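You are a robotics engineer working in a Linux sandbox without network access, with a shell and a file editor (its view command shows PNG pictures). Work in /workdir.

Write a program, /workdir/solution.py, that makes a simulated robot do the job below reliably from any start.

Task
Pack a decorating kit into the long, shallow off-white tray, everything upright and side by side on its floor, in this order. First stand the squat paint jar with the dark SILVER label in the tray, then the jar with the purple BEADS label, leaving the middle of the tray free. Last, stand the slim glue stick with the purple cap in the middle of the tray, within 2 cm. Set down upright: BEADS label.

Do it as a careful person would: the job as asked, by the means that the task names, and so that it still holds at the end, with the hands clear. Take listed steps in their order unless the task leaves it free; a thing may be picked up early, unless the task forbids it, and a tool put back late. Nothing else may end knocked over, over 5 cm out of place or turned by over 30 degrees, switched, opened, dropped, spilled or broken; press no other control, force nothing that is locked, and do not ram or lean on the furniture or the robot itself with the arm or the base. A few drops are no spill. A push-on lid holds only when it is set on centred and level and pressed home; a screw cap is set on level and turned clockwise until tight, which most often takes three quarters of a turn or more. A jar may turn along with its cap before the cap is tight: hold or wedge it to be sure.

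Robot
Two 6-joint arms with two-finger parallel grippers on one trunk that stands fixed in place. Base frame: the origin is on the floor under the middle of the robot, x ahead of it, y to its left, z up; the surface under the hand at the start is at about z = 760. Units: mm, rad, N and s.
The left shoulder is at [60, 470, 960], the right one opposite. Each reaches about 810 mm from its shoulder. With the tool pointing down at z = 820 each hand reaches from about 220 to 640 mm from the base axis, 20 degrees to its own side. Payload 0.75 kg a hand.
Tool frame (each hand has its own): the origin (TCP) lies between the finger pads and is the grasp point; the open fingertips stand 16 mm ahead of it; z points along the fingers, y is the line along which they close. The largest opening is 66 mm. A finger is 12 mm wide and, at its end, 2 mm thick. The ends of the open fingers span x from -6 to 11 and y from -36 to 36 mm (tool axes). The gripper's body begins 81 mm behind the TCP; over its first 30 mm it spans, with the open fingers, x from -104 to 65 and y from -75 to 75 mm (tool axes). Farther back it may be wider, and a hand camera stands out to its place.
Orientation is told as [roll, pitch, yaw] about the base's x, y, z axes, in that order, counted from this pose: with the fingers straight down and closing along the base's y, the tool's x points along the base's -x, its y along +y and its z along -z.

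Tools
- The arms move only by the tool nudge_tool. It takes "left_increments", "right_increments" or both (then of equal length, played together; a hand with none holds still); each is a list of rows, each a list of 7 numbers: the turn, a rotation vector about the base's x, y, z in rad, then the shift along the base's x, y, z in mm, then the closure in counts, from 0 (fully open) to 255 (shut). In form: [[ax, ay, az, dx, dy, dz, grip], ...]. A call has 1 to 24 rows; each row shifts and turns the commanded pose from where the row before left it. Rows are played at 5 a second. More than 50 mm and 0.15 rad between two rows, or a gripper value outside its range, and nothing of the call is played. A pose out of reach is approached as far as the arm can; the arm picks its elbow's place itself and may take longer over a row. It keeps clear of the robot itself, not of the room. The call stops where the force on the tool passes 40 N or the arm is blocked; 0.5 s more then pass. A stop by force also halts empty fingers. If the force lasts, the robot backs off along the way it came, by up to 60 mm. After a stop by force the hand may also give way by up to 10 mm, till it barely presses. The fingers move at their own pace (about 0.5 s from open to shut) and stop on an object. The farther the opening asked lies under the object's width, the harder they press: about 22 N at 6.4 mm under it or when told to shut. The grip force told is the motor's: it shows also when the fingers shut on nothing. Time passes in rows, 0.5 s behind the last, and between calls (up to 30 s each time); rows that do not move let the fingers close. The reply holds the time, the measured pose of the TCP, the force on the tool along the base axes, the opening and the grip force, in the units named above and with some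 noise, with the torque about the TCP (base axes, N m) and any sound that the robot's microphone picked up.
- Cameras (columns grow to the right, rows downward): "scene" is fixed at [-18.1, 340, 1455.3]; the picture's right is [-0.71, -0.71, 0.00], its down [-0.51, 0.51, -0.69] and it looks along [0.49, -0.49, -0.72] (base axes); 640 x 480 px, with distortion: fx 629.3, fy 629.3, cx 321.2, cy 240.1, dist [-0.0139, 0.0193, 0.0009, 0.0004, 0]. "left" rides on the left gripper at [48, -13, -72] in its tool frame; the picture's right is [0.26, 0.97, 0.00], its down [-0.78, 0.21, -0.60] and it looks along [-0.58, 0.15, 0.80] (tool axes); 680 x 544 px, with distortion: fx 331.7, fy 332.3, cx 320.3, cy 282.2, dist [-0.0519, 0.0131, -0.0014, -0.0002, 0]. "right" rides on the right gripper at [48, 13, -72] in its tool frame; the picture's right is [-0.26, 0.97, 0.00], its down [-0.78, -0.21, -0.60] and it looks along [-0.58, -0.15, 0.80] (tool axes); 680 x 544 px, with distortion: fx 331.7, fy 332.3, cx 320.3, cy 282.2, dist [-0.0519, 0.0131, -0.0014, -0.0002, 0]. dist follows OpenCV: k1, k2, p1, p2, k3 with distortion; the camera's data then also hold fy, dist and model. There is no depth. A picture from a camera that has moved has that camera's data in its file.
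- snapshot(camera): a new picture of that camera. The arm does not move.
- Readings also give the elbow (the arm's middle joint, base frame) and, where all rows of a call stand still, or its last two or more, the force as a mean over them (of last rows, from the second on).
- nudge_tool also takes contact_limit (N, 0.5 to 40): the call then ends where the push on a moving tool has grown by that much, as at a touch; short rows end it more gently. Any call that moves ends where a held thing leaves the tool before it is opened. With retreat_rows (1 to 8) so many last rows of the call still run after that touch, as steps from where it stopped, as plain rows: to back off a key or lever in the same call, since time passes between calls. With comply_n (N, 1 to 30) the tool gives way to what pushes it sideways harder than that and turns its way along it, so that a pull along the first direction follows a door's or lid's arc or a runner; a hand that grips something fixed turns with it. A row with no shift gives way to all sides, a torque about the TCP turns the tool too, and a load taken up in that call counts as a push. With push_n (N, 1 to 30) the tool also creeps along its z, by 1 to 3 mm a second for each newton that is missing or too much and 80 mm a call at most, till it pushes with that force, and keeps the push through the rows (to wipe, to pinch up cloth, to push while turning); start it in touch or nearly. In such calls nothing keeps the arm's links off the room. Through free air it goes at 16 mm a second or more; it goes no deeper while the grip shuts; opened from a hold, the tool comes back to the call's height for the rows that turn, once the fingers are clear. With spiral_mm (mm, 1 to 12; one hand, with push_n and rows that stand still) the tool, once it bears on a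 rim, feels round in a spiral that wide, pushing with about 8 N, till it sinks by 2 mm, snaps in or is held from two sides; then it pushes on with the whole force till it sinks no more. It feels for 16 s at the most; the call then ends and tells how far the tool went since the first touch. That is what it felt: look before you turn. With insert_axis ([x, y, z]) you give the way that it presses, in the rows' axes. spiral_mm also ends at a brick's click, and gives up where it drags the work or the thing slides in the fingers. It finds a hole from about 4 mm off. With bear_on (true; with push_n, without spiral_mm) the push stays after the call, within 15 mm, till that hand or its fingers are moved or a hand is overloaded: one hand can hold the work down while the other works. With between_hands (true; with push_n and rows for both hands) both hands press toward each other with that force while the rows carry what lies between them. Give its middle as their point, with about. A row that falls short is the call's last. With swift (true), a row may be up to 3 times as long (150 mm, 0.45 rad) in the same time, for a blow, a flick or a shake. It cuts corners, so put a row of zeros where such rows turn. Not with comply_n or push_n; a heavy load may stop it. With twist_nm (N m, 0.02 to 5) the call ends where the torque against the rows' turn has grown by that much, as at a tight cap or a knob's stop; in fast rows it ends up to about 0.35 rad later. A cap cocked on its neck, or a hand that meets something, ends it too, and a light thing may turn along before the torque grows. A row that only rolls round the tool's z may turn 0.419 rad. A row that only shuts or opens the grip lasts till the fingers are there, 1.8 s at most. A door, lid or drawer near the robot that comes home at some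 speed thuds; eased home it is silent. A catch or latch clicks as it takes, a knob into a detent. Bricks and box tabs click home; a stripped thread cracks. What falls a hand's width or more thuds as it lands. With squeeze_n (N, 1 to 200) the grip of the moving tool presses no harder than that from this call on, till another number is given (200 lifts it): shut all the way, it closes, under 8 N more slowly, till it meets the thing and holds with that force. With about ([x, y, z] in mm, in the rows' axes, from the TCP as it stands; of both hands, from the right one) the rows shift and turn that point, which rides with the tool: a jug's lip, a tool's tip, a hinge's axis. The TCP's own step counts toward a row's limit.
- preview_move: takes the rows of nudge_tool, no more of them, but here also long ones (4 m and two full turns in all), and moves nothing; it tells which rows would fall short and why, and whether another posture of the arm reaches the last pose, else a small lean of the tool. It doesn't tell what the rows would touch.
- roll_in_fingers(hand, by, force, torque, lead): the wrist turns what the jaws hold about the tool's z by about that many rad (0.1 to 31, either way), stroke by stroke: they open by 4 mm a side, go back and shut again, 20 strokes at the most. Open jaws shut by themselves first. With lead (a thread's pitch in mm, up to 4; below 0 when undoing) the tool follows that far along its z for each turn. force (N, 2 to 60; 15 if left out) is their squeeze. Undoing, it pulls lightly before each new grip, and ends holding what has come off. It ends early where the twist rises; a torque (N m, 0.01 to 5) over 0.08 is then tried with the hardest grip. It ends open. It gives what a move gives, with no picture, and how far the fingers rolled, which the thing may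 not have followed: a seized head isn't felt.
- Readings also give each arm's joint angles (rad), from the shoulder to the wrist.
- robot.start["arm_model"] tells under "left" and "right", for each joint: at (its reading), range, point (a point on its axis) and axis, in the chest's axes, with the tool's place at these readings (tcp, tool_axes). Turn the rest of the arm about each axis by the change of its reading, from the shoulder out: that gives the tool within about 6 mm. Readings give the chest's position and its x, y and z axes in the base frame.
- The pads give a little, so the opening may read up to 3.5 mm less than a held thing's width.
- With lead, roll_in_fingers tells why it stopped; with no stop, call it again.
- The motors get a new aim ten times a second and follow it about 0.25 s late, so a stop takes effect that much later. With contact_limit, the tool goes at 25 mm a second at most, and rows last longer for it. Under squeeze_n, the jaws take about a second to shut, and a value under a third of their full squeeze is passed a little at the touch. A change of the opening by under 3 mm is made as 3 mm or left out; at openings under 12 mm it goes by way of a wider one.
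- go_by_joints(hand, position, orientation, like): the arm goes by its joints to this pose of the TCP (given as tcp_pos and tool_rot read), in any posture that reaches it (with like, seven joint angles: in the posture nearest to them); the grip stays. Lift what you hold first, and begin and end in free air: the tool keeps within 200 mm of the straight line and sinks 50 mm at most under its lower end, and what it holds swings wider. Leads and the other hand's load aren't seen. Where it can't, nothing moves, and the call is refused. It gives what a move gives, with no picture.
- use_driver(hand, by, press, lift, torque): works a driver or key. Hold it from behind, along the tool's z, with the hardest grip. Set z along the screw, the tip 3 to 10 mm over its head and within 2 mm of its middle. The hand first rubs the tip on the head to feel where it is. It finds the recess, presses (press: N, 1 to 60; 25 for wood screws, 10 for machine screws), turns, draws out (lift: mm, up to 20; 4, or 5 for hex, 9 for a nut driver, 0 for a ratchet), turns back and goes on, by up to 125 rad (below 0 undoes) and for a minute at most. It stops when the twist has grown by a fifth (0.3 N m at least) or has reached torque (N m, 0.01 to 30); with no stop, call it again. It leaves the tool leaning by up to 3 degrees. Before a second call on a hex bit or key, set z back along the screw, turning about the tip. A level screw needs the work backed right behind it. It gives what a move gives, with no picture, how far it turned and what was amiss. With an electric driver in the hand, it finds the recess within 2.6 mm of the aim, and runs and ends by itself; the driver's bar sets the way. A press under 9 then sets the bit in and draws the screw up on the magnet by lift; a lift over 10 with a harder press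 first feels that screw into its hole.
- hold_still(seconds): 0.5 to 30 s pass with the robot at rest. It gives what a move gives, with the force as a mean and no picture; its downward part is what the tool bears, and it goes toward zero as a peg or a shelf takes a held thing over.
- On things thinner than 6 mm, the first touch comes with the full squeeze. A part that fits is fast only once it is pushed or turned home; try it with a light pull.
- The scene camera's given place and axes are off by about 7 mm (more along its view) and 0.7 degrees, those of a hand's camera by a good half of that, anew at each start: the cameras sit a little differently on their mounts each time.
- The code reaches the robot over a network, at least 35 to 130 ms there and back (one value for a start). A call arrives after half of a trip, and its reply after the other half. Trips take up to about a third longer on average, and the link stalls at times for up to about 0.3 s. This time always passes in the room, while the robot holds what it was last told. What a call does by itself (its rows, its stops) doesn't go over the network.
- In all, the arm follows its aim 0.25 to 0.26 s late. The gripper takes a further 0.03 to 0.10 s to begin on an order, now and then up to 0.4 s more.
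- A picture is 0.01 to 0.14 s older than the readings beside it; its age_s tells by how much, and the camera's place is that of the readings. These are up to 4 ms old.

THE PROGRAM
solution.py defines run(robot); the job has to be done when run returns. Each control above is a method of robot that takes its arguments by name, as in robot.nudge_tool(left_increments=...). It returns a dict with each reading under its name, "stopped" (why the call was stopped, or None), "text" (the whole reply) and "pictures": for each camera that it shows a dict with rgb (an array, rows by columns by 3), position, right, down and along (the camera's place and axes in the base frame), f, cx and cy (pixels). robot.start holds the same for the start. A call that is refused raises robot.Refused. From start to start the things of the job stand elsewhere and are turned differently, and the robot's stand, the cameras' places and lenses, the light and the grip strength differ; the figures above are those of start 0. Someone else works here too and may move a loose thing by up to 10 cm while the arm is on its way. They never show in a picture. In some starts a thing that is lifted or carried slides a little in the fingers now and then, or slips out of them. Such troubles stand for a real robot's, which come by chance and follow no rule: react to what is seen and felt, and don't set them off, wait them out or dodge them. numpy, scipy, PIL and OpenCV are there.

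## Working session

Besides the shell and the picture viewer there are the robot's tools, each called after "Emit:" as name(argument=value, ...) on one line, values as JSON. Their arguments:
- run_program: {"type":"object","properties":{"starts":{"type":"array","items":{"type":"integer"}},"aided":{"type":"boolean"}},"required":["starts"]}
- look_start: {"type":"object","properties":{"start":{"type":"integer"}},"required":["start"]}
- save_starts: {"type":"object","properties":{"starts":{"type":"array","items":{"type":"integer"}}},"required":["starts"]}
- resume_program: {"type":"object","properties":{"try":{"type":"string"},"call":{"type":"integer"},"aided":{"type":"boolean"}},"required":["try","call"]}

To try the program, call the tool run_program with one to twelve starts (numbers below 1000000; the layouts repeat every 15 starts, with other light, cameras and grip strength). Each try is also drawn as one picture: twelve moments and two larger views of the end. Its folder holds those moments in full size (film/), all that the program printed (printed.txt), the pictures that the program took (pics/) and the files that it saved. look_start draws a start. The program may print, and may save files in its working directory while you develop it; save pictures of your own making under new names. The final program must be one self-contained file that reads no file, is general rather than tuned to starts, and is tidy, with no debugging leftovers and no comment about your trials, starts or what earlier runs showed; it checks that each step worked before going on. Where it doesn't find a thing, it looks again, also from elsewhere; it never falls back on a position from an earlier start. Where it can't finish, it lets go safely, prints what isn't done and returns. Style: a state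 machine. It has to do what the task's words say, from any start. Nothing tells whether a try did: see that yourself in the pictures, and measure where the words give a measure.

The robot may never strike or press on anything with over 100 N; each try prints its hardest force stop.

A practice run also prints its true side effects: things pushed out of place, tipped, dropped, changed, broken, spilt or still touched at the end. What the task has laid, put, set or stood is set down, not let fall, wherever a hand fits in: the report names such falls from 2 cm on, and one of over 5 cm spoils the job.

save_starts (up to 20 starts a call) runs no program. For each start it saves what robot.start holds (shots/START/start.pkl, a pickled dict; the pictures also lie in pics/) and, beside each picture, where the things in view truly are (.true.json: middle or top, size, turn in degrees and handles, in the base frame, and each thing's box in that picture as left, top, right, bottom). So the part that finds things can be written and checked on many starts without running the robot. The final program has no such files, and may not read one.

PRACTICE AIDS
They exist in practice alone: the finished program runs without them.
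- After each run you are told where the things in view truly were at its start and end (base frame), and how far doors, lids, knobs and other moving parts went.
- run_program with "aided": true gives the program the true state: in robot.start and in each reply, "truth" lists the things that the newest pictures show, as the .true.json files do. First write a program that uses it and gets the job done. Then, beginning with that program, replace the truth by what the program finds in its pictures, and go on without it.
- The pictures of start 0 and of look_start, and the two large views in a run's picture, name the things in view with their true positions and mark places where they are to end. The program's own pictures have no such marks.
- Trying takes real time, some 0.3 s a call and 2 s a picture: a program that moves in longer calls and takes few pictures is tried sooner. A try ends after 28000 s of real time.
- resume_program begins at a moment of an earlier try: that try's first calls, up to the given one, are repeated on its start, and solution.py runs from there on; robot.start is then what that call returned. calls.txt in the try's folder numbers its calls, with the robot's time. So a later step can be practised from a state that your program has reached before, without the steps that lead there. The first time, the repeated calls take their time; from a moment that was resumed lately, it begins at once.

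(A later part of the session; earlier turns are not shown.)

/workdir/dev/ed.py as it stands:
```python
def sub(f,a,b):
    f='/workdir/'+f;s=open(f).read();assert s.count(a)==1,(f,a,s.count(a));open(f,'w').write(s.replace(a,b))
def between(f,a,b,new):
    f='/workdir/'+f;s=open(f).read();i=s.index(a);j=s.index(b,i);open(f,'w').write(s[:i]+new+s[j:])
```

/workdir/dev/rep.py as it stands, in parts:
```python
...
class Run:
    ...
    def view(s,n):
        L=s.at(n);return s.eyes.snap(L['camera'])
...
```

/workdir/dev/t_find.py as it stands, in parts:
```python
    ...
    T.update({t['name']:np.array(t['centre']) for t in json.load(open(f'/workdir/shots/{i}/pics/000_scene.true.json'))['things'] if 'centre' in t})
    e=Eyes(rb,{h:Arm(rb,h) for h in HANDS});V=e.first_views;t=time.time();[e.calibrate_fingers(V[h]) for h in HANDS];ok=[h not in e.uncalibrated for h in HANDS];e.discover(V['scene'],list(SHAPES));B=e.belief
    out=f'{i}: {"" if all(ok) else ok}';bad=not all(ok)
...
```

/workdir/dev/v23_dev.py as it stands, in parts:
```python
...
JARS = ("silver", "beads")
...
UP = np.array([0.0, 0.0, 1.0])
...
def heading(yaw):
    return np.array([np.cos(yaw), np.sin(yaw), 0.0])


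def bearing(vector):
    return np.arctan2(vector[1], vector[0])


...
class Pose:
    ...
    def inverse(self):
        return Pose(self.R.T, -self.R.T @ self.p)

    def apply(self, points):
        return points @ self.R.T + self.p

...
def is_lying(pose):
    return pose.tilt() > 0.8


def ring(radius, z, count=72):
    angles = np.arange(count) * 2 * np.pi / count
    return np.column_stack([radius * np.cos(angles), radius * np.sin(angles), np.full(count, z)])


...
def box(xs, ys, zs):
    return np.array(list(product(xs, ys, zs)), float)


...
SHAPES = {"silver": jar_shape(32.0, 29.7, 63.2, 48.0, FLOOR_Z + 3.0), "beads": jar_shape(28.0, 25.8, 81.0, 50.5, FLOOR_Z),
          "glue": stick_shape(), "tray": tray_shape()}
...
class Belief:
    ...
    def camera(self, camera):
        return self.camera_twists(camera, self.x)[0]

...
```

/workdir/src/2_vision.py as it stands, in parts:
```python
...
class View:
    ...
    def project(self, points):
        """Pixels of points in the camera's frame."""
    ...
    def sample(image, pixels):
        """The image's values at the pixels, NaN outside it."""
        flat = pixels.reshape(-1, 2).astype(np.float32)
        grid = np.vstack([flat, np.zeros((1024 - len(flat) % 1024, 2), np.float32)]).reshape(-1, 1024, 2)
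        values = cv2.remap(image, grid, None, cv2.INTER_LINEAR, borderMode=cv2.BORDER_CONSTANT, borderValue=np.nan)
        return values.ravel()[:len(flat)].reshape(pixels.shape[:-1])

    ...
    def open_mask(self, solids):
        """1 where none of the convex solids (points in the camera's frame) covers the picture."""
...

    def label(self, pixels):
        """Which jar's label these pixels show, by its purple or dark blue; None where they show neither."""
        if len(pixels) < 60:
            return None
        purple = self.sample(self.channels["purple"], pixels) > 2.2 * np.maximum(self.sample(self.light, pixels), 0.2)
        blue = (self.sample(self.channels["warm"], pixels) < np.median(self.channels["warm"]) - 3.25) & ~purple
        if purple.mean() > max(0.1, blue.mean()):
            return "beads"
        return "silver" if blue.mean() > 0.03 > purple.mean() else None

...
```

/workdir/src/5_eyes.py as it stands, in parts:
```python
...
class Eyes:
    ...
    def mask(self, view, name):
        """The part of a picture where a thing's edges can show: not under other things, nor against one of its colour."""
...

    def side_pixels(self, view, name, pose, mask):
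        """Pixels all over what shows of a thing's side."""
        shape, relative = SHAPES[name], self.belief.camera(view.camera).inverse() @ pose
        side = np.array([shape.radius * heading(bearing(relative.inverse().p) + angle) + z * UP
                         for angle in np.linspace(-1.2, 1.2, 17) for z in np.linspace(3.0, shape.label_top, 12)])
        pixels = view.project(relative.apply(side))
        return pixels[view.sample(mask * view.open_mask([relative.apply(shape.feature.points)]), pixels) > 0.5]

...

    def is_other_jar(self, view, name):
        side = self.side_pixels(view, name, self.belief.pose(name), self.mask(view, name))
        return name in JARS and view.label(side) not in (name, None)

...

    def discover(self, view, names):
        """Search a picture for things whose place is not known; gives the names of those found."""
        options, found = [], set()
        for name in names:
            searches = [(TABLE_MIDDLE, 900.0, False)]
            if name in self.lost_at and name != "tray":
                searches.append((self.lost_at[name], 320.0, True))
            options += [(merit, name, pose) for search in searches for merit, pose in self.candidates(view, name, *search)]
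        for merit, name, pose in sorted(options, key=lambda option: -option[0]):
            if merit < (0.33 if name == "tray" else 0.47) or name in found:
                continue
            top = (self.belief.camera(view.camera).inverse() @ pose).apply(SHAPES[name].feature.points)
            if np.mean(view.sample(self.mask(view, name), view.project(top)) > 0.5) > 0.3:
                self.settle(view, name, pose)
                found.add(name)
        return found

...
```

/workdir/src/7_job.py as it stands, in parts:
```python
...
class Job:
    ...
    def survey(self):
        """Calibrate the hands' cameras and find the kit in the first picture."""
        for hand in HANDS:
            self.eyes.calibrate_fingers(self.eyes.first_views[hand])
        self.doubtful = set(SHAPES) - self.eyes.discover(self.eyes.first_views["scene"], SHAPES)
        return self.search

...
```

```bash
cd /workdir && python3 - <<'E'
import sys;sys.path.insert(0,'dev')
from ed import *
between('src/5_eyes.py','''    def side_pixels(''','''    def is_other_jar(''','''    def shown_pixels(self, view, pose, points, mask):
        """The pixels of those points of a thing that show."""
        pixels = view.project((self.belief.camera(view.camera).inverse() @ pose).apply(points))
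        return pixels[view.sample(mask, pixels) > 0.5]

    def side_pixels(self, view, name, pose, mask):
        """Pixels all over what shows of a thing's side."""
        shape, relative = SHAPES[name], self.belief.camera(view.camera).inverse() @ pose
        side = np.array([shape.radius * heading(bearing(relative.inverse().p) + angle) + z * UP
                         for angle in np.linspace(-1.2, 1.2, 17) for z in np.linspace(3.0, shape.label_top, 12)])
        return self.shown_pixels(view, pose, side, mask * view.open_mask([relative.apply(shape.feature.points)]))

    def likeness(self, view, name, pose, mask):
        """How well a picture fits a thing apart from its outline: a pale floor; a patterned body, its label and an even lid."""
        if name == "tray":
            floor = self.shown_pixels(view, pose, box(np.linspace(-70, 70, 15), [-20.0, 0.0, 20.0], [4.0]), mask)
            return float(np.sum(view.warmth(floor) > 3.0) <= len(floor) / 2)
        if name == "glue" and not is_lying(pose):
            return 1.0
        side = self.side_pixels(view, name, pose, mask)
        label = view.label(side) if name in JARS else None
        pattern = np.ptp(np.percentile(view.sample(view.light, side), [4, 96])) if len(side) > 25 else 0.2
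        likeness = np.clip(pattern / 0.25, 0.3, 1.0) * (label in (None, name))
        if name in JARS and not is_lying(pose):
            top = np.vstack([ring(radius, SHAPES[name].height, 12) for radius in (6.0, 13.0, 20.0)])
            lid = view.sample(view.light, self.shown_pixels(view, pose, top, mask))
            if len(lid) <= 10 or np.percentile(lid, 90) > 0.8 or np.ptp(np.percentile(lid, [10, 90])) > 0.15:
                likeness *= 0.55 if label else 0.0
        return likeness

''')
sub('src/2_vision.py','''    def label(self, pixels):''','''    def warmth(self, pixels):
        """How much more red than blue the pixels are, against most of the picture."""
        return self.sample(self.channels["warm"], pixels) - np.median(self.channels["warm"])

    def label(self, pixels):''')
sub('src/2_vision.py','''blue = (self.sample(self.channels["warm"], pixels) < np.median(self.channels["warm"]) - 3.25) & ~purple''','''blue = (self.warmth(pixels) < -3.25) & ~purple''')
sub('src/5_eyes.py','''    def discover(self, view, names):
        """Search a picture for things whose place is not known; gives the names of those found."""''','''    def discover(self, view, names, wary=False):
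        """Search a picture for things whose place is not known; gives the names of those found.

        Other dark things look like jars, so a wary search takes only a clear match for one.
        """''')
sub('src/5_eyes.py','''            if merit < (0.33 if name == "tray" else 0.47) or name in found:
                continue
            top = (self.belief.camera(view.camera).inverse() @ pose).apply(SHAPES[name].feature.points)
            if np.mean(view.sample(self.mask(view, name), view.project(top)) > 0.5) > 0.3:
''','''            if merit < (0.36 if name == "tray" else 0.85 if wary and name in JARS else 0.47) or name in found:
                continue
            points = SHAPES[name].feature.points
            if len(self.shown_pixels(view, pose, points, self.mask(view, name))) > 0.3 * len(points):
''')
sub('src/7_job.py','''self.eyes.first_views["scene"], SHAPES)''','''self.eyes.first_views["scene"], SHAPES, wary=True)''')
sub('dev/t_find.py',"list(SHAPES))","list(SHAPES),True)")
E
export OMP_NUM_THREADS=1; (python3 dev/t_find.py $(seq 0 29) > /tmp/a.txt &  python3 dev/t_find.py $(seq 30 59) > /tmp/b.txt; wait); cat /tmp/a.txt /tmp/b.txt; ./build.sh
```

```text
15:  s0.97/0.54 b0.98/0.47 g0.84/0.00 t0.77/0.00 s@[ 740. -154.] b@[ 621. -186.] 6s
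17:  s0.99/0.53 b0.99/0.33 g0.91/0.00 t0.91/0.00 s@[ 731. -121.] 5s
19:  s0.98/0.47 b0.99/0.53 g0.87/0.00 t0.57/0.00 s@[ 536. 1061.] b@[ 537. 1020.] 6s
22:  s0.00/0.00!NONE b0.98/0.28 g0.75/0.00 t0.57/0.00 7s
24:  s0.80/0.00!NONE b0.86/0.00 g0.56/0.00 t0.64/0.00 7s
27:  s0.97/0.82 b0.99/0.44 g0.88/0.00 t0.86/0.00 s@[742. 423.] 5s
30:  s0.63/0.00!NONE b0.00/0.60!NONE g0.50/0.00 t0.85/0.00 b@[449. 169.] 8s
44:  s0.98/0.00 b0.80/0.36!NONE g0.86/0.00 t0.69/0.00 7s
49:  s0.96/0.48 b0.97/0.46 g0.92/0.00 t0.75/0.00 s@[382. 798.] s@[385. 788.] 5s
57:  s0.96/0.66 b0.99/0.42 g0.84/0.00 t0.89/0.00 s@[766. 417.] 5s
58:  s0.80/0.41!NONE b0.83/0.39!NONE g0.85/0.00 t0.63/0.00 7s
```

Emit:
run_program(starts=[22,24,44,58,62,63,64,65,66,67,68,69])

```text
start 22: the program ran to its end; ended at 108 s after 92 calls; force stops 0; side effects: none; picture: runs/021_start22/film.png
truly, at the start (base frame, mm): silver paint jar middle [430.0, 290.0, 790.0], turned -90.0 degrees; emblem tray top [576.0, 141.0, 763.0], turned 64.0 degrees; bead jar middle [430.0, -10.0, 799.0], turned -90.0 degrees; glue stick middle [303.0, 14.0, 808.0], turned 12.0 degrees; bead jar lid middle [430.0, -10.0, 835.0], turned -90.0 degrees; silver paint jar lid middle [430.0, 290.0, 817.0], turned -90.0 degrees; press screw middle [600.0, -225.0, 1000.0], turned to 0.0 degrees (shut 0.0, open 1800.0); press yoke middle [615.0, -225.0, 870.0], slid to 0.0 (shut 0.0, open 60.0); emblem tray middle [576.0, 141.0, 766.0], turned 64.0 degrees; press platen middle [615.0, -225.0, 844.0], slid to -0.0 (shut 0.0, open 14.0); glue brush middle [751.0, 15.0, 848.0], turned 60.0 degrees; glue brush pot middle [735.0, 25.0, 802.0], turned -90.0 degrees; glue jar lid middle [725.0, 115.0, 817.0], turned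 -80.0 degrees; iron weight middle [745.0, -75.0, 796.0], turned -90.0 degrees; glue jar middle [725.0, 115.0, 790.0], turned -80.0 degrees
truly, at the end (base frame, mm): silver paint jar middle [597.0, 184.0, 796.0], turned -90.0 degrees; emblem tray top [576.0, 141.0, 763.0], turned 64.0 degrees; bead jar middle [556.0, 95.0, 803.0], turned -74.0 degrees; glue stick middle [574.0, 139.0, 812.0], turned -4.0 degrees; press screw middle [600.0, -225.0, 1000.0], turned to 0.0 degrees (shut 0.0, open 1800.0); press yoke middle [615.0, -225.0, 870.0], slid to 0.0 (shut 0.0, open 60.0); press platen middle [615.0, -225.0, 844.0], slid to -0.0 (shut 0.0, open 14.0); silver paint jar lid middle [600.0, 183.0, 823.0], turned -90.0 degrees
truly, parts that move: press screw turns from 0 (shut) to 1800 (open) degrees: 0 at the start, 0 to 0 on the way, 0 at the end; press yoke slides from 0 (shut) to 60 (open) mm: 0 at the start, 0 to 0 on the way, 0 at the end; press platen slides from 0 (shut) to 14 (open) mm: -0 at the start, -0 to -0 on the way, -0 at the end; board clip turns from 0 (shut) to 28 (open) degrees: -0 at the start, -0 to -0 on the way, -0 at the end; glue gun switch slides from 0 (shut) to 7 (open) mm: 0 at the start, 0 to 0 on the way, 0 at the end; glue gun trigger turns from 0 (shut) to 16 (open) degrees: -0 at the start, -0 to -0 on the way, -0 at the end
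The kit is packed.

start 24: the program ran to its end; ended at 123 s after 95 calls; force stops 0; side effects: none; picture: runs/021_start24/film.png
truly, at the start (base frame, mm): silver paint jar middle [430.0, 190.0, 790.0], turned -90.0 degrees; emblem tray top [543.0, 23.0, 763.0], turned -35.0 degrees; bead jar middle [430.0, -110.0, 799.0], turned -90.0 degrees; glue stick middle [423.0, -19.0, 808.0], turned -15.0 degrees; bead jar lid middle [430.0, -110.0, 835.0], turned -90.0 degrees; silver paint jar lid middle [430.0, 190.0, 817.0], turned -90.0 degrees; press screw middle [600.0, -325.0, 1000.0], turned to 0.0 degrees (shut 0.0, open 1800.0); press yoke middle [615.0, -325.0, 870.0], slid to 0.0 (shut 0.0, open 60.0); press platen middle [615.0, -325.0, 844.0], slid to -0.0 (shut 0.0, open 14.0); emblem tray middle [543.0, 23.0, 766.0], turned -35.0 degrees; glue brush middle [751.0, -84.0, 848.0], turned 60.0 degrees; glue brush pot middle [735.0, -75.0, 802.0], turned -90.0 degrees; iron weight middle [745.0, -175.0, 796.0], turned -90.0 degrees; glue jar lid middle [725.0, 15.0, 817.0], turned -80.0 degrees; glue jar middle [725.0, 15.0, 790.0], turned -80.0 degrees
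truly, at the end (base frame, mm): silver paint jar middle [503.0, 50.0, 797.0], turned -97.0 degrees; emblem tray top [543.0, 23.0, 763.0], turned -35.0 degrees; bead jar middle [583.0, -8.0, 803.0], turned -62.0 degrees; glue stick middle [545.0, 22.0, 812.0], turned -5.0 degrees; press screw middle [600.0, -325.0, 1000.0], turned to 0.0 degrees (shut 0.0, open 1800.0); press yoke middle [615.0, -325.0, 870.0], slid to 0.0 (shut 0.0, open 60.0); press platen middle [615.0, -325.0, 844.0], slid to -0.0 (shut 0.0, open 14.0)
truly, parts that move: press screw turns from 0 (shut) to 1800 (open) degrees: 0 at the start, 0 to 0 on the way, 0 at the end; press yoke slides from 0 (shut) to 60 (open) mm: 0 at the start, 0 to 0 on the way, 0 at the end; press platen slides from 0 (shut) to 14 (open) mm: -0 at the start, -0 to -0 on the way, -0 at the end; board clip turns from 0 (shut) to 28 (open) degrees: -0 at the start, -0 to -0 on the way, -0 at the end; glue gun switch slides from 0 (shut) to 7 (open) mm: 0 at the start, 0 to 0 on the way, 0 at the end; glue gun trigger turns from 0 (shut) to 16 (open) degrees: -0 at the start, -0 to -0 on the way, -0 at the end
The kit is packed.

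start 44: the program ran to its end; ended at 134 s after 98 calls; force stops 0; side effects: none; picture: runs/021_start44/film.png
truly, at the start (base frame, mm): silver paint jar middle [430.0, 190.0, 790.0], turned -90.0 degrees; emblem tray top [527.0, -77.0, 763.0], turned -81.0 degrees; bead jar middle [430.0, -110.0, 799.0], turned -90.0 degrees; glue stick middle [475.0, 118.0, 808.0], turned 174.0 degrees; silver paint jar lid middle [430.0, 190.0, 817.0], turned -90.0 degrees; bead jar lid middle [430.0, -110.0, 835.0], turned -90.0 degrees; emblem tray middle [527.0, -77.0, 766.0], turned -81.0 degrees; glue jar lid middle [725.0, 15.0, 817.0], turned -80.0 degrees; glue jar middle [725.0, 15.0, 790.0], turned -80.0 degrees; press screw middle [600.0, -325.0, 1000.0], turned to 0.0 degrees (shut 0.0, open 1800.0); glue brush middle [751.0, -84.0, 848.0], turned 60.0 degrees; glue brush pot middle [735.0, -75.0, 802.0], turned -90.0 degrees
truly, at the end (base frame, mm): silver paint jar middle [519.0, -31.0, 795.0], turned -68.0 degrees; bead jar middle [534.0, -126.0, 803.0], turned -98.0 degrees; glue stick middle [527.0, -80.0, 812.0], turned 180.0 degrees; press screw middle [600.0, -325.0, 1000.0], turned to 0.0 degrees (shut 0.0, open 1800.0); press yoke middle [615.0, -325.0, 870.0], slid to 0.0 (shut 0.0, open 60.0); press platen middle [615.0, -325.0, 844.0], slid to -0.0 (shut 0.0, open 14.0); press-out ring middle [350.0, 750.0, 775.0], turned -90.0 degrees; board clip middle [615.0, 564.0, 776.0], turned to -0.0 degrees (shut 0.0, open 28.0); bead jar lid middle [534.0, -126.0, 839.0], turned -98.0 degrees
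truly, parts that move: press screw turns from 0 (shut) to 1800 (open) degrees: 0 at the start, 0 to 0 on the way, 0 at the end; board clip turns from 0 (shut) to 28 (open) degrees: -0 at the start, -0 to -0 on the way, -0 at the end; press yoke slides from 0 (shut) to 60 (open) mm: 0 at the start, 0 to 0 on the way, 0 at the end; press platen slides from 0 (shut) to 14 (open) mm: -0 at the start, -0 to -0 on the way, -0 at the end; glue gun switch slides from 0 (shut) to 7 (open) mm: 0 at the start, 0 to 0 on the way, 0 at the end; hot-melt stick slides from 0 (shut) to 64 (open) mm: 0 at the start, 0 to 0 on the way, 0 at the end
The kit is packed.

start 58: the program ran to its end; ended at 313 s after 200 calls; force stops 0; side effects: none; picture: runs/021_start58/film.png
truly, at the start (base frame, mm): silver paint jar middle [430.0, 190.0, 790.0], turned -90.0 degrees; emblem tray top [539.0, -1.0, 763.0], turned -114.0 degrees; bead jar middle [430.0, -110.0, 799.0], turned -90.0 degrees; glue stick middle [350.0, 64.0, 808.0], turned -66.0 degrees; silver paint jar lid middle [430.0, 190.0, 817.0], turned -90.0 degrees; bead jar lid middle [430.0, -110.0, 835.0], turned -90.0 degrees; emblem tray middle [539.0, -1.0, 766.0], turned -114.0 degrees; press screw middle [600.0, -325.0, 1000.0], turned to 0.0 degrees (shut 0.0, open 1800.0)
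truly, at the end (base frame, mm): silver paint jar middle [559.0, 45.0, 797.0], turned -93.0 degrees; emblem tray top [539.0, -1.0, 763.0], turned -114.0 degrees; bead jar middle [519.0, -49.0, 803.0], turned -99.0 degrees; glue stick middle [537.0, -4.0, 812.0], turned -68.0 degrees; press screw middle [600.0, -325.0, 1000.0], turned to 0.0 degrees (shut 0.0, open 1800.0); press yoke middle [615.0, -325.0, 870.0], slid to 0.0 (shut 0.0, open 60.0); press platen middle [615.0, -325.0, 844.0], slid to -0.0 (shut 0.0, open 14.0); press-out ring middle [350.0, 750.0, 775.0], turned -90.0 degrees; board clip middle [615.0, 564.0, 776.0], turned to -0.0 degrees (shut 0.0, open 28.0)
truly, parts that move: press screw turns from 0 (shut) to 1800 (open) degrees: 0 at the start, 0 to 0 on the way, 0 at the end; board clip turns from 0 (shut) to 28 (open) degrees: -0 at the start, -0 to -0 on the way, -0 at the end; press yoke slides from 0 (shut) to 60 (open) mm: 0 at the start, 0 to 0 on the way, 0 at the end; press platen slides from 0 (shut) to 14 (open) mm: -0 at the start, -0 to -0 on the way, -0 at the end; glue gun switch slides from 0 (shut) to 7 (open) mm: 0 at the start, 0 to 0 on the way, 0 at the end; glue gun trigger turns from 0 (shut) to 16 (open) degrees: -0 at the start, -0 to -0 on the way, -0 at the end; hot-melt stick slides from 0 (shut) to 64 (open) mm: 0 at the start, 0 to 0 on the way, 0 at the end
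A move ended early: stopped in row 5 (left hand): the held thing left the tool; the commanded pose is now the measured one
Lost hold of the SILVER jar; looking for it.
A move ended early: stopped in row 5 (right hand): the held thing left the tool; the commanded pose is now the measured one
Lost hold of the BEADS jar; looking for it.
A move ended early: stopped in row 1 (right hand): the held thing left the tool; the commanded pose is now the measured one
Lost hold of the BEADS jar; looking for it.
A move ended early: stopped in row 5 (right hand): the held thing left the tool; the commanded pose is now the measured one
Lost hold of the BEADS jar; looking for it.
The kit is packed.

start 62: the program ran to its end; ended at 102 s after 88 calls; force stops 0; side effects: none; picture: runs/021_start62/film.png
truly, at the start (base frame, mm): silver paint jar middle [430.0, 240.0, 790.0], turned -90.0 degrees; emblem tray top [512.0, 86.0, 763.0], turned -162.0 degrees; bead jar middle [430.0, -60.0, 799.0], turned -90.0 degrees; glue stick middle [352.0, -34.0, 808.0], turned 21.0 degrees; bead jar lid middle [430.0, -60.0, 835.0], turned -90.0 degrees; silver paint jar lid middle [430.0, 240.0, 817.0], turned -90.0 degrees; press screw middle [600.0, -275.0, 1000.0], turned to 0.0 degrees (shut 0.0, open 1800.0); emblem tray middle [512.0, 86.0, 766.0], turned -162.0 degrees; press yoke middle [615.0, -275.0, 870.0], slid to 0.0 (shut 0.0, open 60.0); press platen middle [615.0, -275.0, 844.0], slid to -0.0 (shut 0.0, open 14.0); glue brush middle [751.0, -34.0, 848.0], turned 60.0 degrees; glue brush pot middle [735.0, -25.0, 802.0], turned -90.0 degrees; glue jar lid middle [725.0, 65.0, 817.0], turned -80.0 degrees; iron weight middle [745.0, -125.0, 796.0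], turned -90.0 degrees
truly, at the end (base frame, mm): silver paint jar middle [466.0, 71.0, 796.0], turned -104.0 degrees; emblem tray top [512.0, 86.0, 763.0], turned -162.0 degrees; bead jar middle [561.0, 103.0, 803.0], turned -71.0 degrees; glue stick middle [517.0, 88.0, 812.0], turned 86.0 degrees; press screw middle [600.0, -275.0, 1000.0], turned to 0.0 degrees (shut 0.0, open 1800.0); press yoke middle [615.0, -275.0, 870.0], slid to 0.0 (shut 0.0, open 60.0); press platen middle [615.0, -275.0, 844.0], slid to -0.0 (shut 0.0, open 14.0); board clip middle [615.0, 614.0, 776.0], turned to -0.0 degrees (shut 0.0, open 28.0); silver paint jar lid middle [467.0, 69.0, 823.0], turned -104.0 degrees
truly, parts that move: press screw turns from 0 (shut) to 1800 (open) degrees: 0 at the start, 0 to 0 on the way, 0 at the end; press yoke slides from 0 (shut) to 60 (open) mm: 0 at the start, 0 to 0 on the way, 0 at the end; press platen slides from 0 (shut) to 14 (open) mm: -0 at the start, -0 to -0 on the way, -0 at the end; board clip turns from 0 (shut) to 28 (open) degrees: -0 at the start, -0 to -0 on the way, -0 at the end; glue gun switch slides from 0 (shut) to 7 (open) mm: 0 at the start, 0 to 0 on the way, 0 at the end; glue gun trigger turns from 0 (shut) to 16 (open) degrees: -0 at the start, -0 to -0 on the way, -0 at the end
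The kit is packed.

start 63: the program ran to its end; ended at 110 s after 89 calls; force stops 0; side effects: none; picture: runs/021_start63/film.png
truly, at the start (base frame, mm): silver paint jar middle [430.0, 190.0, 790.0], turned -90.0 degrees; emblem tray top [498.0, 34.0, 763.0], turned -120.0 degrees; bead jar middle [430.0, -110.0, 799.0], turned -90.0 degrees; glue stick middle [360.0, 17.0, 808.0], turned 118.0 degrees; silver paint jar lid middle [430.0, 190.0, 817.0], turned -90.0 degrees; bead jar lid middle [430.0, -110.0, 835.0], turned -90.0 degrees; emblem tray middle [498.0, 34.0, 766.0], turned -120.0 degrees; press screw middle [600.0, -325.0, 1000.0], turned to 0.0 degrees (shut 0.0, open 1800.0); press yoke middle [615.0, -325.0, 870.0], slid to 0.0 (shut 0.0, open 60.0); press platen middle [615.0, -325.0, 844.0], slid to -0.0 (shut 0.0, open 14.0); glue jar lid middle [725.0, 15.0, 817.0], turned -80.0 degrees; glue jar middle [725.0, 15.0, 790.0], turned -80.0 degrees; glue brush middle [751.0, -85.0, 848.0], turned 60.0 degrees
truly, at the end (base frame, mm): silver paint jar middle [523.0, 75.0, 797.0], turned -94.0 degrees; emblem tray top [499.0, 34.0, 763.0], turned -120.0 degrees; bead jar middle [473.0, -11.0, 803.0], turned -86.0 degrees; glue stick middle [498.0, 28.0, 812.0], turned 122.0 degrees; press screw middle [600.0, -325.0, 1000.0], turned to 0.0 degrees (shut 0.0, open 1800.0); press yoke middle [615.0, -325.0, 870.0], slid to 0.0 (shut 0.0, open 60.0); press platen middle [615.0, -325.0, 844.0], slid to -0.0 (shut 0.0, open 14.0)
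truly, parts that move: press screw turns from 0 (shut) to 1800 (open) degrees: 0 at the start, 0 to 0 on the way, 0 at the end; press yoke slides from 0 (shut) to 60 (open) mm: 0 at the start, 0 to 0 on the way, 0 at the end; press platen slides from 0 (shut) to 14 (open) mm: -0 at the start, -0 to -0 on the way, -0 at the end; glue gun switch slides from 0 (shut) to 7 (open) mm: 0 at the start, 0 to 0 on the way, 0 at the end; board clip turns from 0 (shut) to 28 (open) degrees: -0 at the start, -0 to -0 on the way, -0 at the end
The kit is packed.

start 64: the program ran to its end; ended at 135 s after 112 calls; force stops 0; side effects: none; picture: runs/021_start64/film.png
truly, at the start (base frame, mm): silver paint jar middle [430.0, 240.0, 790.0], turned -90.0 degrees; emblem tray top [568.0, 122.0, 763.0], turned -147.0 degrees; bead jar middle [430.0, -60.0, 799.0], turned -90.0 degrees; glue stick middle [433.0, 32.0, 808.0], turned -92.0 degrees; silver paint jar lid middle [430.0, 240.0, 817.0], turned -90.0 degrees; bead jar lid middle [430.0, -60.0, 835.0], turned -90.0 degrees; press screw middle [600.0, -275.0, 1000.0], turned to 0.0 degrees (shut 0.0, open 1800.0); emblem tray middle [568.0, 122.0, 766.0], turned -147.0 degrees; press yoke middle [615.0, -275.0, 870.0], slid to 0.0 (shut 0.0, open 60.0); press platen middle [615.0, -275.0, 844.0], slid to -0.0 (shut 0.0, open 14.0)
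truly, at the end (base frame, mm): silver paint jar middle [528.0, 96.0, 796.0], turned -95.0 degrees; emblem tray top [568.0, 122.0, 763.0], turned -147.0 degrees; bead jar middle [609.0, 149.0, 803.0], turned -65.0 degrees; glue stick middle [571.0, 123.0, 812.0], turned -37.0 degrees; press screw middle [600.0, -275.0, 1000.0], turned to 0.0 degrees (shut 0.0, open 1800.0); press yoke middle [615.0, -275.0, 870.0], slid to 0.0 (shut 0.0, open 60.0); press platen middle [615.0, -275.0, 844.0], slid to -0.0 (shut 0.0, open 14.0); board clip middle [615.0, 614.0, 776.0], turned to -0.0 degrees (shut 0.0, open 28.0); press-out ring middle [350.0, 800.0, 775.0], turned -90.0 degrees
truly, parts that move: press screw turns from 0 (shut) to 1800 (open) degrees: 0 at the start, 0 to 0 on the way, 0 at the end; press yoke slides from 0 (shut) to 60 (open) mm: 0 at the start, 0 to 0 on the way, 0 at the end; press platen slides from 0 (shut) to 14 (open) mm: -0 at the start, -0 to -0 on the way, -0 at the end; board clip turns from 0 (shut) to 28 (open) degrees: -0 at the start, -0 to -0 on the way, -0 at the end; glue gun switch slides from 0 (shut) to 7 (open) mm: 0 at the start, 0 to 0 on the way, 0 at the end; glue gun trigger turns from 0 (shut) to 16 (open) degrees: -0 at the start, -0 to -0 on the way, -0 at the end
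A move ended early: stopped in row 8 (left hand): the held thing left the tool; the commanded pose is now the measured one
Lost hold of the SILVER jar; looking for it.
The kit is packed.

start 65: the program ran to its end; ended at 117 s after 97 calls; force stops 0; side effects: none; picture: runs/021_start65/film.png
truly, at the start (base frame, mm): silver paint jar middle [430.0, 190.0, 790.0], turned -90.0 degrees; emblem tray top [495.0, 59.0, 763.0], turned 175.0 degrees; bead jar middle [430.0, -110.0, 799.0], turned -90.0 degrees; glue stick middle [391.0, -32.0, 808.0], turned -68.0 degrees; silver paint jar lid middle [430.0, 190.0, 817.0], turned -90.0 degrees; bead jar lid middle [430.0, -110.0, 835.0], turned -90.0 degrees; emblem tray middle [495.0, 59.0, 766.0], turned 175.0 degrees; press screw middle [600.0, -325.0, 1000.0], turned to 0.0 degrees (shut 0.0, open 1800.0); press yoke middle [615.0, -325.0, 870.0], slid to 0.0 (shut 0.0, open 60.0); press platen middle [615.0, -325.0, 844.0], slid to -0.0 (shut 0.0, open 14.0)
truly, at the end (base frame, mm): silver paint jar middle [544.0, 54.0, 796.0], turned -93.0 degrees; emblem tray top [495.0, 60.0, 763.0], turned 175.0 degrees; bead jar middle [443.0, 67.0, 803.0], turned -80.0 degrees; glue stick middle [492.0, 61.0, 812.0], turned -25.0 degrees; press screw middle [600.0, -325.0, 1000.0], turned to 0.0 degrees (shut 0.0, open 1800.0); press yoke middle [615.0, -325.0, 870.0], slid to 0.0 (shut 0.0, open 60.0); press platen middle [615.0, -325.0, 844.0], slid to -0.0 (shut 0.0, open 14.0); press-out ring middle [350.0, 750.0, 775.0], turned -90.0 degrees; board clip middle [615.0, 564.0, 776.0], turned to -0.0 degrees (shut 0.0, open 28.0); bead jar lid middle [443.0, 67.0, 839.0], turned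 -80.0 degrees
truly, parts that move: press screw turns from 0 (shut) to 1800 (open) degrees: 0 at the start, 0 to 0 on the way, 0 at the end; press yoke slides from 0 (shut) to 60 (open) mm: 0 at the start, 0 to 0 on the way, 0 at the end; press platen slides from 0 (shut) to 14 (open) mm: -0 at the start, -0 to -0 on the way, -0 at the end; board clip turns from 0 (shut) to 28 (open) degrees: -0 at the start, -0 to -0 on the way, -0 at the end; glue gun switch slides from 0 (shut) to 7 (open) mm: 0 at the start, 0 to 0 on the way, 0 at the end; hot-melt stick slides from 0 (shut) to 64 (open) mm: 0 at the start, 0 to 0 on the way, 0 at the end
The kit is packed.

start 66: the program ran to its end; ended at 103 s after 92 calls; force stops 0; side effects: none; picture: runs/021_start66/film.png
truly, at the start (base frame, mm): silver paint jar middle [430.0, 240.0, 790.0], turned -90.0 degrees; emblem tray top [571.0, 122.0, 763.0], turned 97.0 degrees; bead jar middle [430.0, -60.0, 799.0], turned -90.0 degrees; glue stick middle [420.0, 55.0, 808.0], turned 4.0 degrees; bead jar lid middle [430.0, -60.0, 835.0], turned -90.0 degrees; silver paint jar lid middle [430.0, 240.0, 817.0], turned -90.0 degrees; press screw middle [600.0, -275.0, 1000.0], turned to 0.0 degrees (shut 0.0, open 1800.0); press yoke middle [615.0, -275.0, 870.0], slid to 0.0 (shut 0.0, open 60.0); emblem tray middle [571.0, 122.0, 766.0], turned 97.0 degrees; press platen middle [615.0, -275.0, 844.0], slid to -0.0 (shut 0.0, open 14.0); board clip middle [615.0, 614.0, 776.0], turned to -0.0 degrees (shut 0.0, open 28.0); clipboard middle [710.0, 515.0, 768.0], turned 44.0 degrees; glue brush middle [751.0, -34.0, 848.0], turned 60.0 degrees; glue brush pot middle [735.0, -25.0, 802.0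], turned -90.0 degrees; glue jar lid middle [725.0, 65.0, 817.0], turned -80.0 degrees; glue jar middle [725.0, 65.0, 790.0], turned -80.0 degrees
truly, at the end (base frame, mm): silver paint jar middle [565.0, 170.0, 797.0], turned -88.0 degrees; emblem tray top [571.0, 122.0, 763.0], turned 97.0 degrees; bead jar middle [577.0, 71.0, 803.0], turned -72.0 degrees; glue stick middle [570.0, 119.0, 812.0], turned -13.0 degrees; press screw middle [600.0, -275.0, 1000.0], turned to 0.0 degrees (shut 0.0, open 1800.0); press yoke middle [615.0, -275.0, 870.0], slid to 0.0 (shut 0.0, open 60.0); press platen middle [615.0, -275.0, 844.0], slid to -0.0 (shut 0.0, open 14.0); silver paint jar lid middle [564.0, 170.0, 824.0], turned -88.0 degrees
truly, parts that move: press screw turns from 0 (shut) to 1800 (open) degrees: 0 at the start, 0 to 0 on the way, 0 at the end; press yoke slides from 0 (shut) to 60 (open) mm: 0 at the start, 0 to 0 on the way, 0 at the end; press platen slides from 0 (shut) to 14 (open) mm: -0 at the start, -0 to -0 on the way, -0 at the end; board clip turns from 0 (shut) to 28 (open) degrees: -0 at the start, -0 to -0 on the way, -0 at the end; glue gun switch slides from 0 (shut) to 7 (open) mm: 0 at the start, 0 to 0 on the way, 0 at the end; glue gun trigger turns from 0 (shut) to 16 (open) degrees: -0 at the start, -0 to -0 on the way, -0 at the end; hot-melt stick slides from 0 (shut) to 64 (open) mm: 0 at the start, 0 to 0 on the way, 0 at the end
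The kit is packed.

start 67: the program ran to its end; ended at 95 s after 83 calls; force stops 0; side effects: none; picture: runs/021_start67/film.png
truly, at the start (base frame, mm): silver paint jar middle [430.0, 290.0, 790.0], turned -90.0 degrees; emblem tray top [576.0, 141.0, 763.0], turned 64.0 degrees; bead jar middle [430.0, -10.0, 799.0], turned -90.0 degrees; glue stick middle [303.0, 14.0, 808.0], turned 12.0 degrees; silver paint jar lid middle [430.0, 290.0, 817.0], turned -90.0 degrees; bead jar lid middle [430.0, -10.0, 835.0], turned -90.0 degrees; emblem tray middle [576.0, 141.0, 766.0], turned 64.0 degrees; press screw middle [600.0, -225.0, 1000.0], turned to 0.0 degrees (shut 0.0, open 1800.0); press yoke middle [615.0, -225.0, 870.0], slid to 0.0 (shut 0.0, open 60.0); press platen middle [615.0, -225.0, 844.0], slid to -0.0 (shut 0.0, open 14.0); glue jar lid middle [725.0, 115.0, 817.0], turned -80.0 degrees
truly, at the end (base frame, mm): silver paint jar middle [598.0, 185.0, 796.0], turned -92.0 degrees; emblem tray top [576.0, 141.0, 763.0], turned 64.0 degrees; bead jar middle [557.0, 96.0, 803.0], turned -74.0 degrees; glue stick middle [577.0, 140.0, 812.0], turned -4.0 degrees; press screw middle [600.0, -225.0, 1000.0], turned to 0.0 degrees (shut 0.0, open 1800.0); press yoke middle [615.0, -225.0, 870.0], slid to 0.0 (shut 0.0, open 60.0); press platen middle [615.0, -225.0, 844.0], slid to -0.0 (shut 0.0, open 14.0); silver paint jar lid middle [600.0, 184.0, 823.0], turned -92.0 degrees
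truly, parts that move: press screw turns from 0 (shut) to 1800 (open) degrees: 0 at the start, 0 to 0 on the way, 0 at the end; press yoke slides from 0 (shut) to 60 (open) mm: 0 at the start, 0 to 0 on the way, 0 at the end; press platen slides from 0 (shut) to 14 (open) mm: -0 at the start, -0 to -0 on the way, -0 at the end; board clip turns from 0 (shut) to 28 (open) degrees: -0 at the start, -0 to -0 on the way, -0 at the end; glue gun switch slides from 0 (shut) to 7 (open) mm: 0 at the start, 0 to 0 on the way, 0 at the end; hot-melt stick slides from 0 (shut) to 64 (open) mm: 0 at the start, 0 to 0 on the way, 0 at the end; glue gun trigger turns from 0 (shut) to 16 (open) degrees: -0 at the start, -0 to -0 on the way, -0 at the end
The kit is packed.

start 68: the program ran to its end; ended at 102 s after 87 calls; force stops 0; side effects: none; picture: runs/021_start68/film.png
truly, at the start (base frame, mm): silver paint jar middle [509.0, -170.0, 790.0], turned -135.0 degrees; emblem tray top [474.0, -318.0, 763.0], turned 102.0 degrees; bead jar middle [297.0, -382.0, 799.0], turned -135.0 degrees; glue stick middle [363.0, -187.0, 808.0], turned -162.0 degrees; bead jar lid middle [297.0, -382.0, 835.0], turned -135.0 degrees; press screw middle [265.0, -654.0, 1000.0], turned to 0.0 degrees (shut 0.0, open 1800.0); glue brush middle [542.0, -591.0, 848.0], turned 15.0 degrees; glue jar lid middle [594.0, -502.0, 817.0], turned -125.0 degrees; emblem tray middle [474.0, -318.0, 766.0], turned 102.0 degrees; press yoke middle [276.0, -665.0, 870.0], slid to 0.0 (shut 0.0, open 60.0); glue brush pot middle [537.0, -573.0, 802.0], turned -135.0 degrees; glue jar middle [594.0, -502.0, 790.0], turned -125.0 degrees; press platen middle [276.0, -665.0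, 844.0], slid to -0.0 (shut 0.0, open 14.0); silver paint jar lid middle [509.0, -170.0, 817.0], turned -135.0 degrees; iron weight middle [474.0, -651.0, 796.0], turned -135.0 degrees; hot-melt stick middle [565.0, -709.0, 851.0], slid to 0.0 (shut 0.0, open 64.0)
truly, at the end (base frame, mm): silver paint jar middle [463.0, -272.0, 797.0], turned -142.0 degrees; emblem tray top [473.0, -318.0, 763.0], turned 102.0 degrees; bead jar middle [483.0, -370.0, 803.0], turned -141.0 degrees; glue stick middle [475.0, -324.0, 812.0], turned -121.0 degrees; press screw middle [265.0, -654.0, 1000.0], turned to 0.0 degrees (shut 0.0, open 1800.0); bead jar lid middle [483.0, -370.0, 839.0], turned -141.0 degrees; press yoke middle [276.0, -665.0, 870.0], slid to 0.0 (shut 0.0, open 60.0); press platen middle [276.0, -665.0, 844.0], slid to -0.0 (shut 0.0, open 14.0); silver paint jar lid middle [463.0, -272.0, 824.0], turned -142.0 degrees; emblem tray middle [473.0, -318.0, 766.0], turned 102.0 degrees; glue brush middle [542.0, -591.0, 848.0], turned 15.0 degrees; glue brush pot middle [537.0, -573.0, 802.0], turned -135.0 degrees; glue jar lid middle [594.0, -502.0, 817.0], turned -125.0 degrees; iron weight middle [474.0, -651.0, 796.0], turned -135.0 degrees; glue jar middle [594.0, -502.0, 790.0], turned -125.0 degrees; hot-melt stick middle [565.0, -709.0, 851.0], slid to 0.0 (shut 0.0, open 64.0)
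truly, parts that move: press screw turns from 0 (shut) to 1800 (open) degrees: 0 at the start, 0 to 0 on the way, 0 at the end; press yoke slides from 0 (shut) to 60 (open) mm: 0 at the start, 0 to 0 on the way, 0 at the end; press platen slides from 0 (shut) to 14 (open) mm: -0 at the start, -0 to -0 on the way, -0 at the end; hot-melt stick slides from 0 (shut) to 64 (open) mm: 0 at the start, 0 to 0 on the way, 0 at the end; glue gun switch slides from 0 (shut) to 7 (open) mm: 0 at the start, 0 to 0 on the way, 0 at the end; glue gun trigger turns from 0 (shut) to 16 (open) degrees: -0 at the start, -0 to -0 on the way, -0 at the end
The kit is packed.

start 69: the program ran to its end; ended at 117 s after 92 calls; force stops 0; side effects: none; picture: runs/021_start69/film.png
truly, at the start (base frame, mm): silver paint jar middle [430.0, 190.0, 790.0], turned -90.0 degrees; emblem tray top [543.0, 23.0, 763.0], turned -35.0 degrees; bead jar middle [430.0, -110.0, 799.0], turned -90.0 degrees; glue stick middle [423.0, -19.0, 808.0], turned -15.0 degrees; bead jar lid middle [430.0, -110.0, 835.0], turned -90.0 degrees; emblem tray middle [543.0, 23.0, 766.0], turned -35.0 degrees; press yoke middle [615.0, -325.0, 870.0], slid to 0.0 (shut 0.0, open 60.0); press platen middle [615.0, -325.0, 844.0], slid to -0.0 (shut 0.0, open 14.0); silver paint jar lid middle [430.0, 190.0, 817.0], turned -90.0 degrees; glue brush middle [751.0, -85.0, 848.0], turned 60.0 degrees; glue brush pot middle [735.0, -75.0, 802.0], turned -90.0 degrees; glue jar lid middle [725.0, 15.0, 817.0], turned -80.0 degrees; iron weight middle [745.0, -175.0, 796.0], turned -90.0 degrees; glue jar middle [725.0, 15.0, 790.0], turned -80.0 degrees
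truly, at the end (base frame, mm): silver paint jar middle [503.0, 50.0, 796.0], turned -94.0 degrees; emblem tray top [543.0, 22.0, 763.0], turned -34.0 degrees; bead jar middle [583.0, -4.0, 803.0], turned -122.0 degrees; glue stick middle [543.0, 20.0, 812.0], turned -5.0 degrees; press screw middle [600.0, -325.0, 1000.0], turned to 0.0 degrees (shut 0.0, open 1800.0); press yoke middle [615.0, -325.0, 870.0], slid to 0.0 (shut 0.0, open 60.0); press platen middle [615.0, -325.0, 844.0], slid to -0.0 (shut 0.0, open 14.0)
truly, parts that move: press yoke slides from 0 (shut) to 60 (open) mm: 0 at the start, 0 to 0 on the way, 0 at the end; press platen slides from 0 (shut) to 14 (open) mm: -0 at the start, -0 to -0 on the way, -0 at the end; glue gun switch slides from 0 (shut) to 7 (open) mm: 0 at the start, 0 to 0 on the way, 0 at the end; press screw turns from 0 (shut) to 1800 (open) degrees: 0 at the start, 0 to 0 on the way, 0 at the end; hot-melt stick slides from 0 (shut) to 64 (open) mm: 0 at the start, 0 to 0 on the way, 0 at the end; board clip turns from 0 (shut) to 28 (open) degrees: -0 at the start, -0 to -0 on the way, -0 at the end; glue gun trigger turns from 0 (shut) to 16 (open) degrees: -0 at the start, -0 to -0 on the way, -0 at the end
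The kit is packed.
```

```bash
cd /workdir && python3 dev/s.py 021
```

```text
start22 ?s{5S smo}!s Sl15:glchdR(48,0,8)w Bl20:glchdR(-50,-1,4)w Gl25:glchdR(-3,1,5)w IF
start24 ?s{5S smo}!s Sl15:glchdR(48,-0,7)w Br40:glchdR(-50,1,2)w Gl30:glchdR(-3,1,4)w?g IF
start44 ?b!b{7 bmo}!b Sl35:glchdR(48,4,7)w Br15:glchdR(-49,0,4)w Gl45:glchdR(-4,0,5)w?g!g IF
start58 ?bs{5S smo bmo}!bs!b Sl30:gl[RECOVER]w{27 smo}?s Sl25:glchdR(50,0,6)w Br20:glc[RECOVER]w{79 bmo}?bt!t Br20:gl{98 bmi}c[RECOVER]w{104 bmo}?bt!t!t!t!t!t Br20:gl[RECOVER]w{138 bmo}?bt!t Br20:glchdR(-53,0,4)w Gr30:glchdR(-1,1,5)w IF
      #22 STOPPED stopped in row 5 (left hand): SLIP gaps 0.0 65.9
      #74 STOPPED stopped in row 5 (right hand): SLIP gaps 65.9 0.0
      #99 STOPPED stopped in row 1 (right hand): SLIP gaps 65.9 0.0
      #133 STOPPED stopped in row 5 (right hand): SLIP gaps 65.9 0.0
start62  Sl15:glchdR(-49,1,7)w Bl25:glchdR(52,1,4)w Gl20:glchdR(5,1,4)w?g IF
start63 ?b{5S bmo}!b Sl15:glchdR(47,-0,8)w Br20:glchdR(-53,-0,4)w Gr30:glchdR(-6,-2,3)w IF
start64  Sl15:glc[RECOVER]w{22 smo}?s Sl15:glchdR(-49,0,6)w Bl30:glchdR(50,-0,7)w Gl25:gl{92 gmo}chdR(3,-1,4)w?g IF
      #17 STOPPED stopped in row 8 (left hand): SLIP gaps 0.0 66.1
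start65  Sl20:glchdR(-48,-1,8)w Br25:glc{53 smo}chdR(52,-1,4)w Gl15:glchdR(2,-1,5)w IF
start66  Sl15:glchdR(48,0,8)w Bl30:glchdR(-52,1,5)w Gl25:glchdR(-4,2,6)w IF
start67  Sl15:glchdR(50,-0,7)w Bl20:glchdR(-49,-1,4)w Gl25:glchdR(-1,-1,5)w IF
start68  Sr8:glchdR(47,-0,8)w Br8:glchdR(-51,2,4)w Gr15:glchdR(-6,-1,5)w IF
start69  Sl20:glchdR(49,1,8)w Br40:glchdR(-47,-0,5)w Gl30:glchdR(-1,1,4)w?g IF
```

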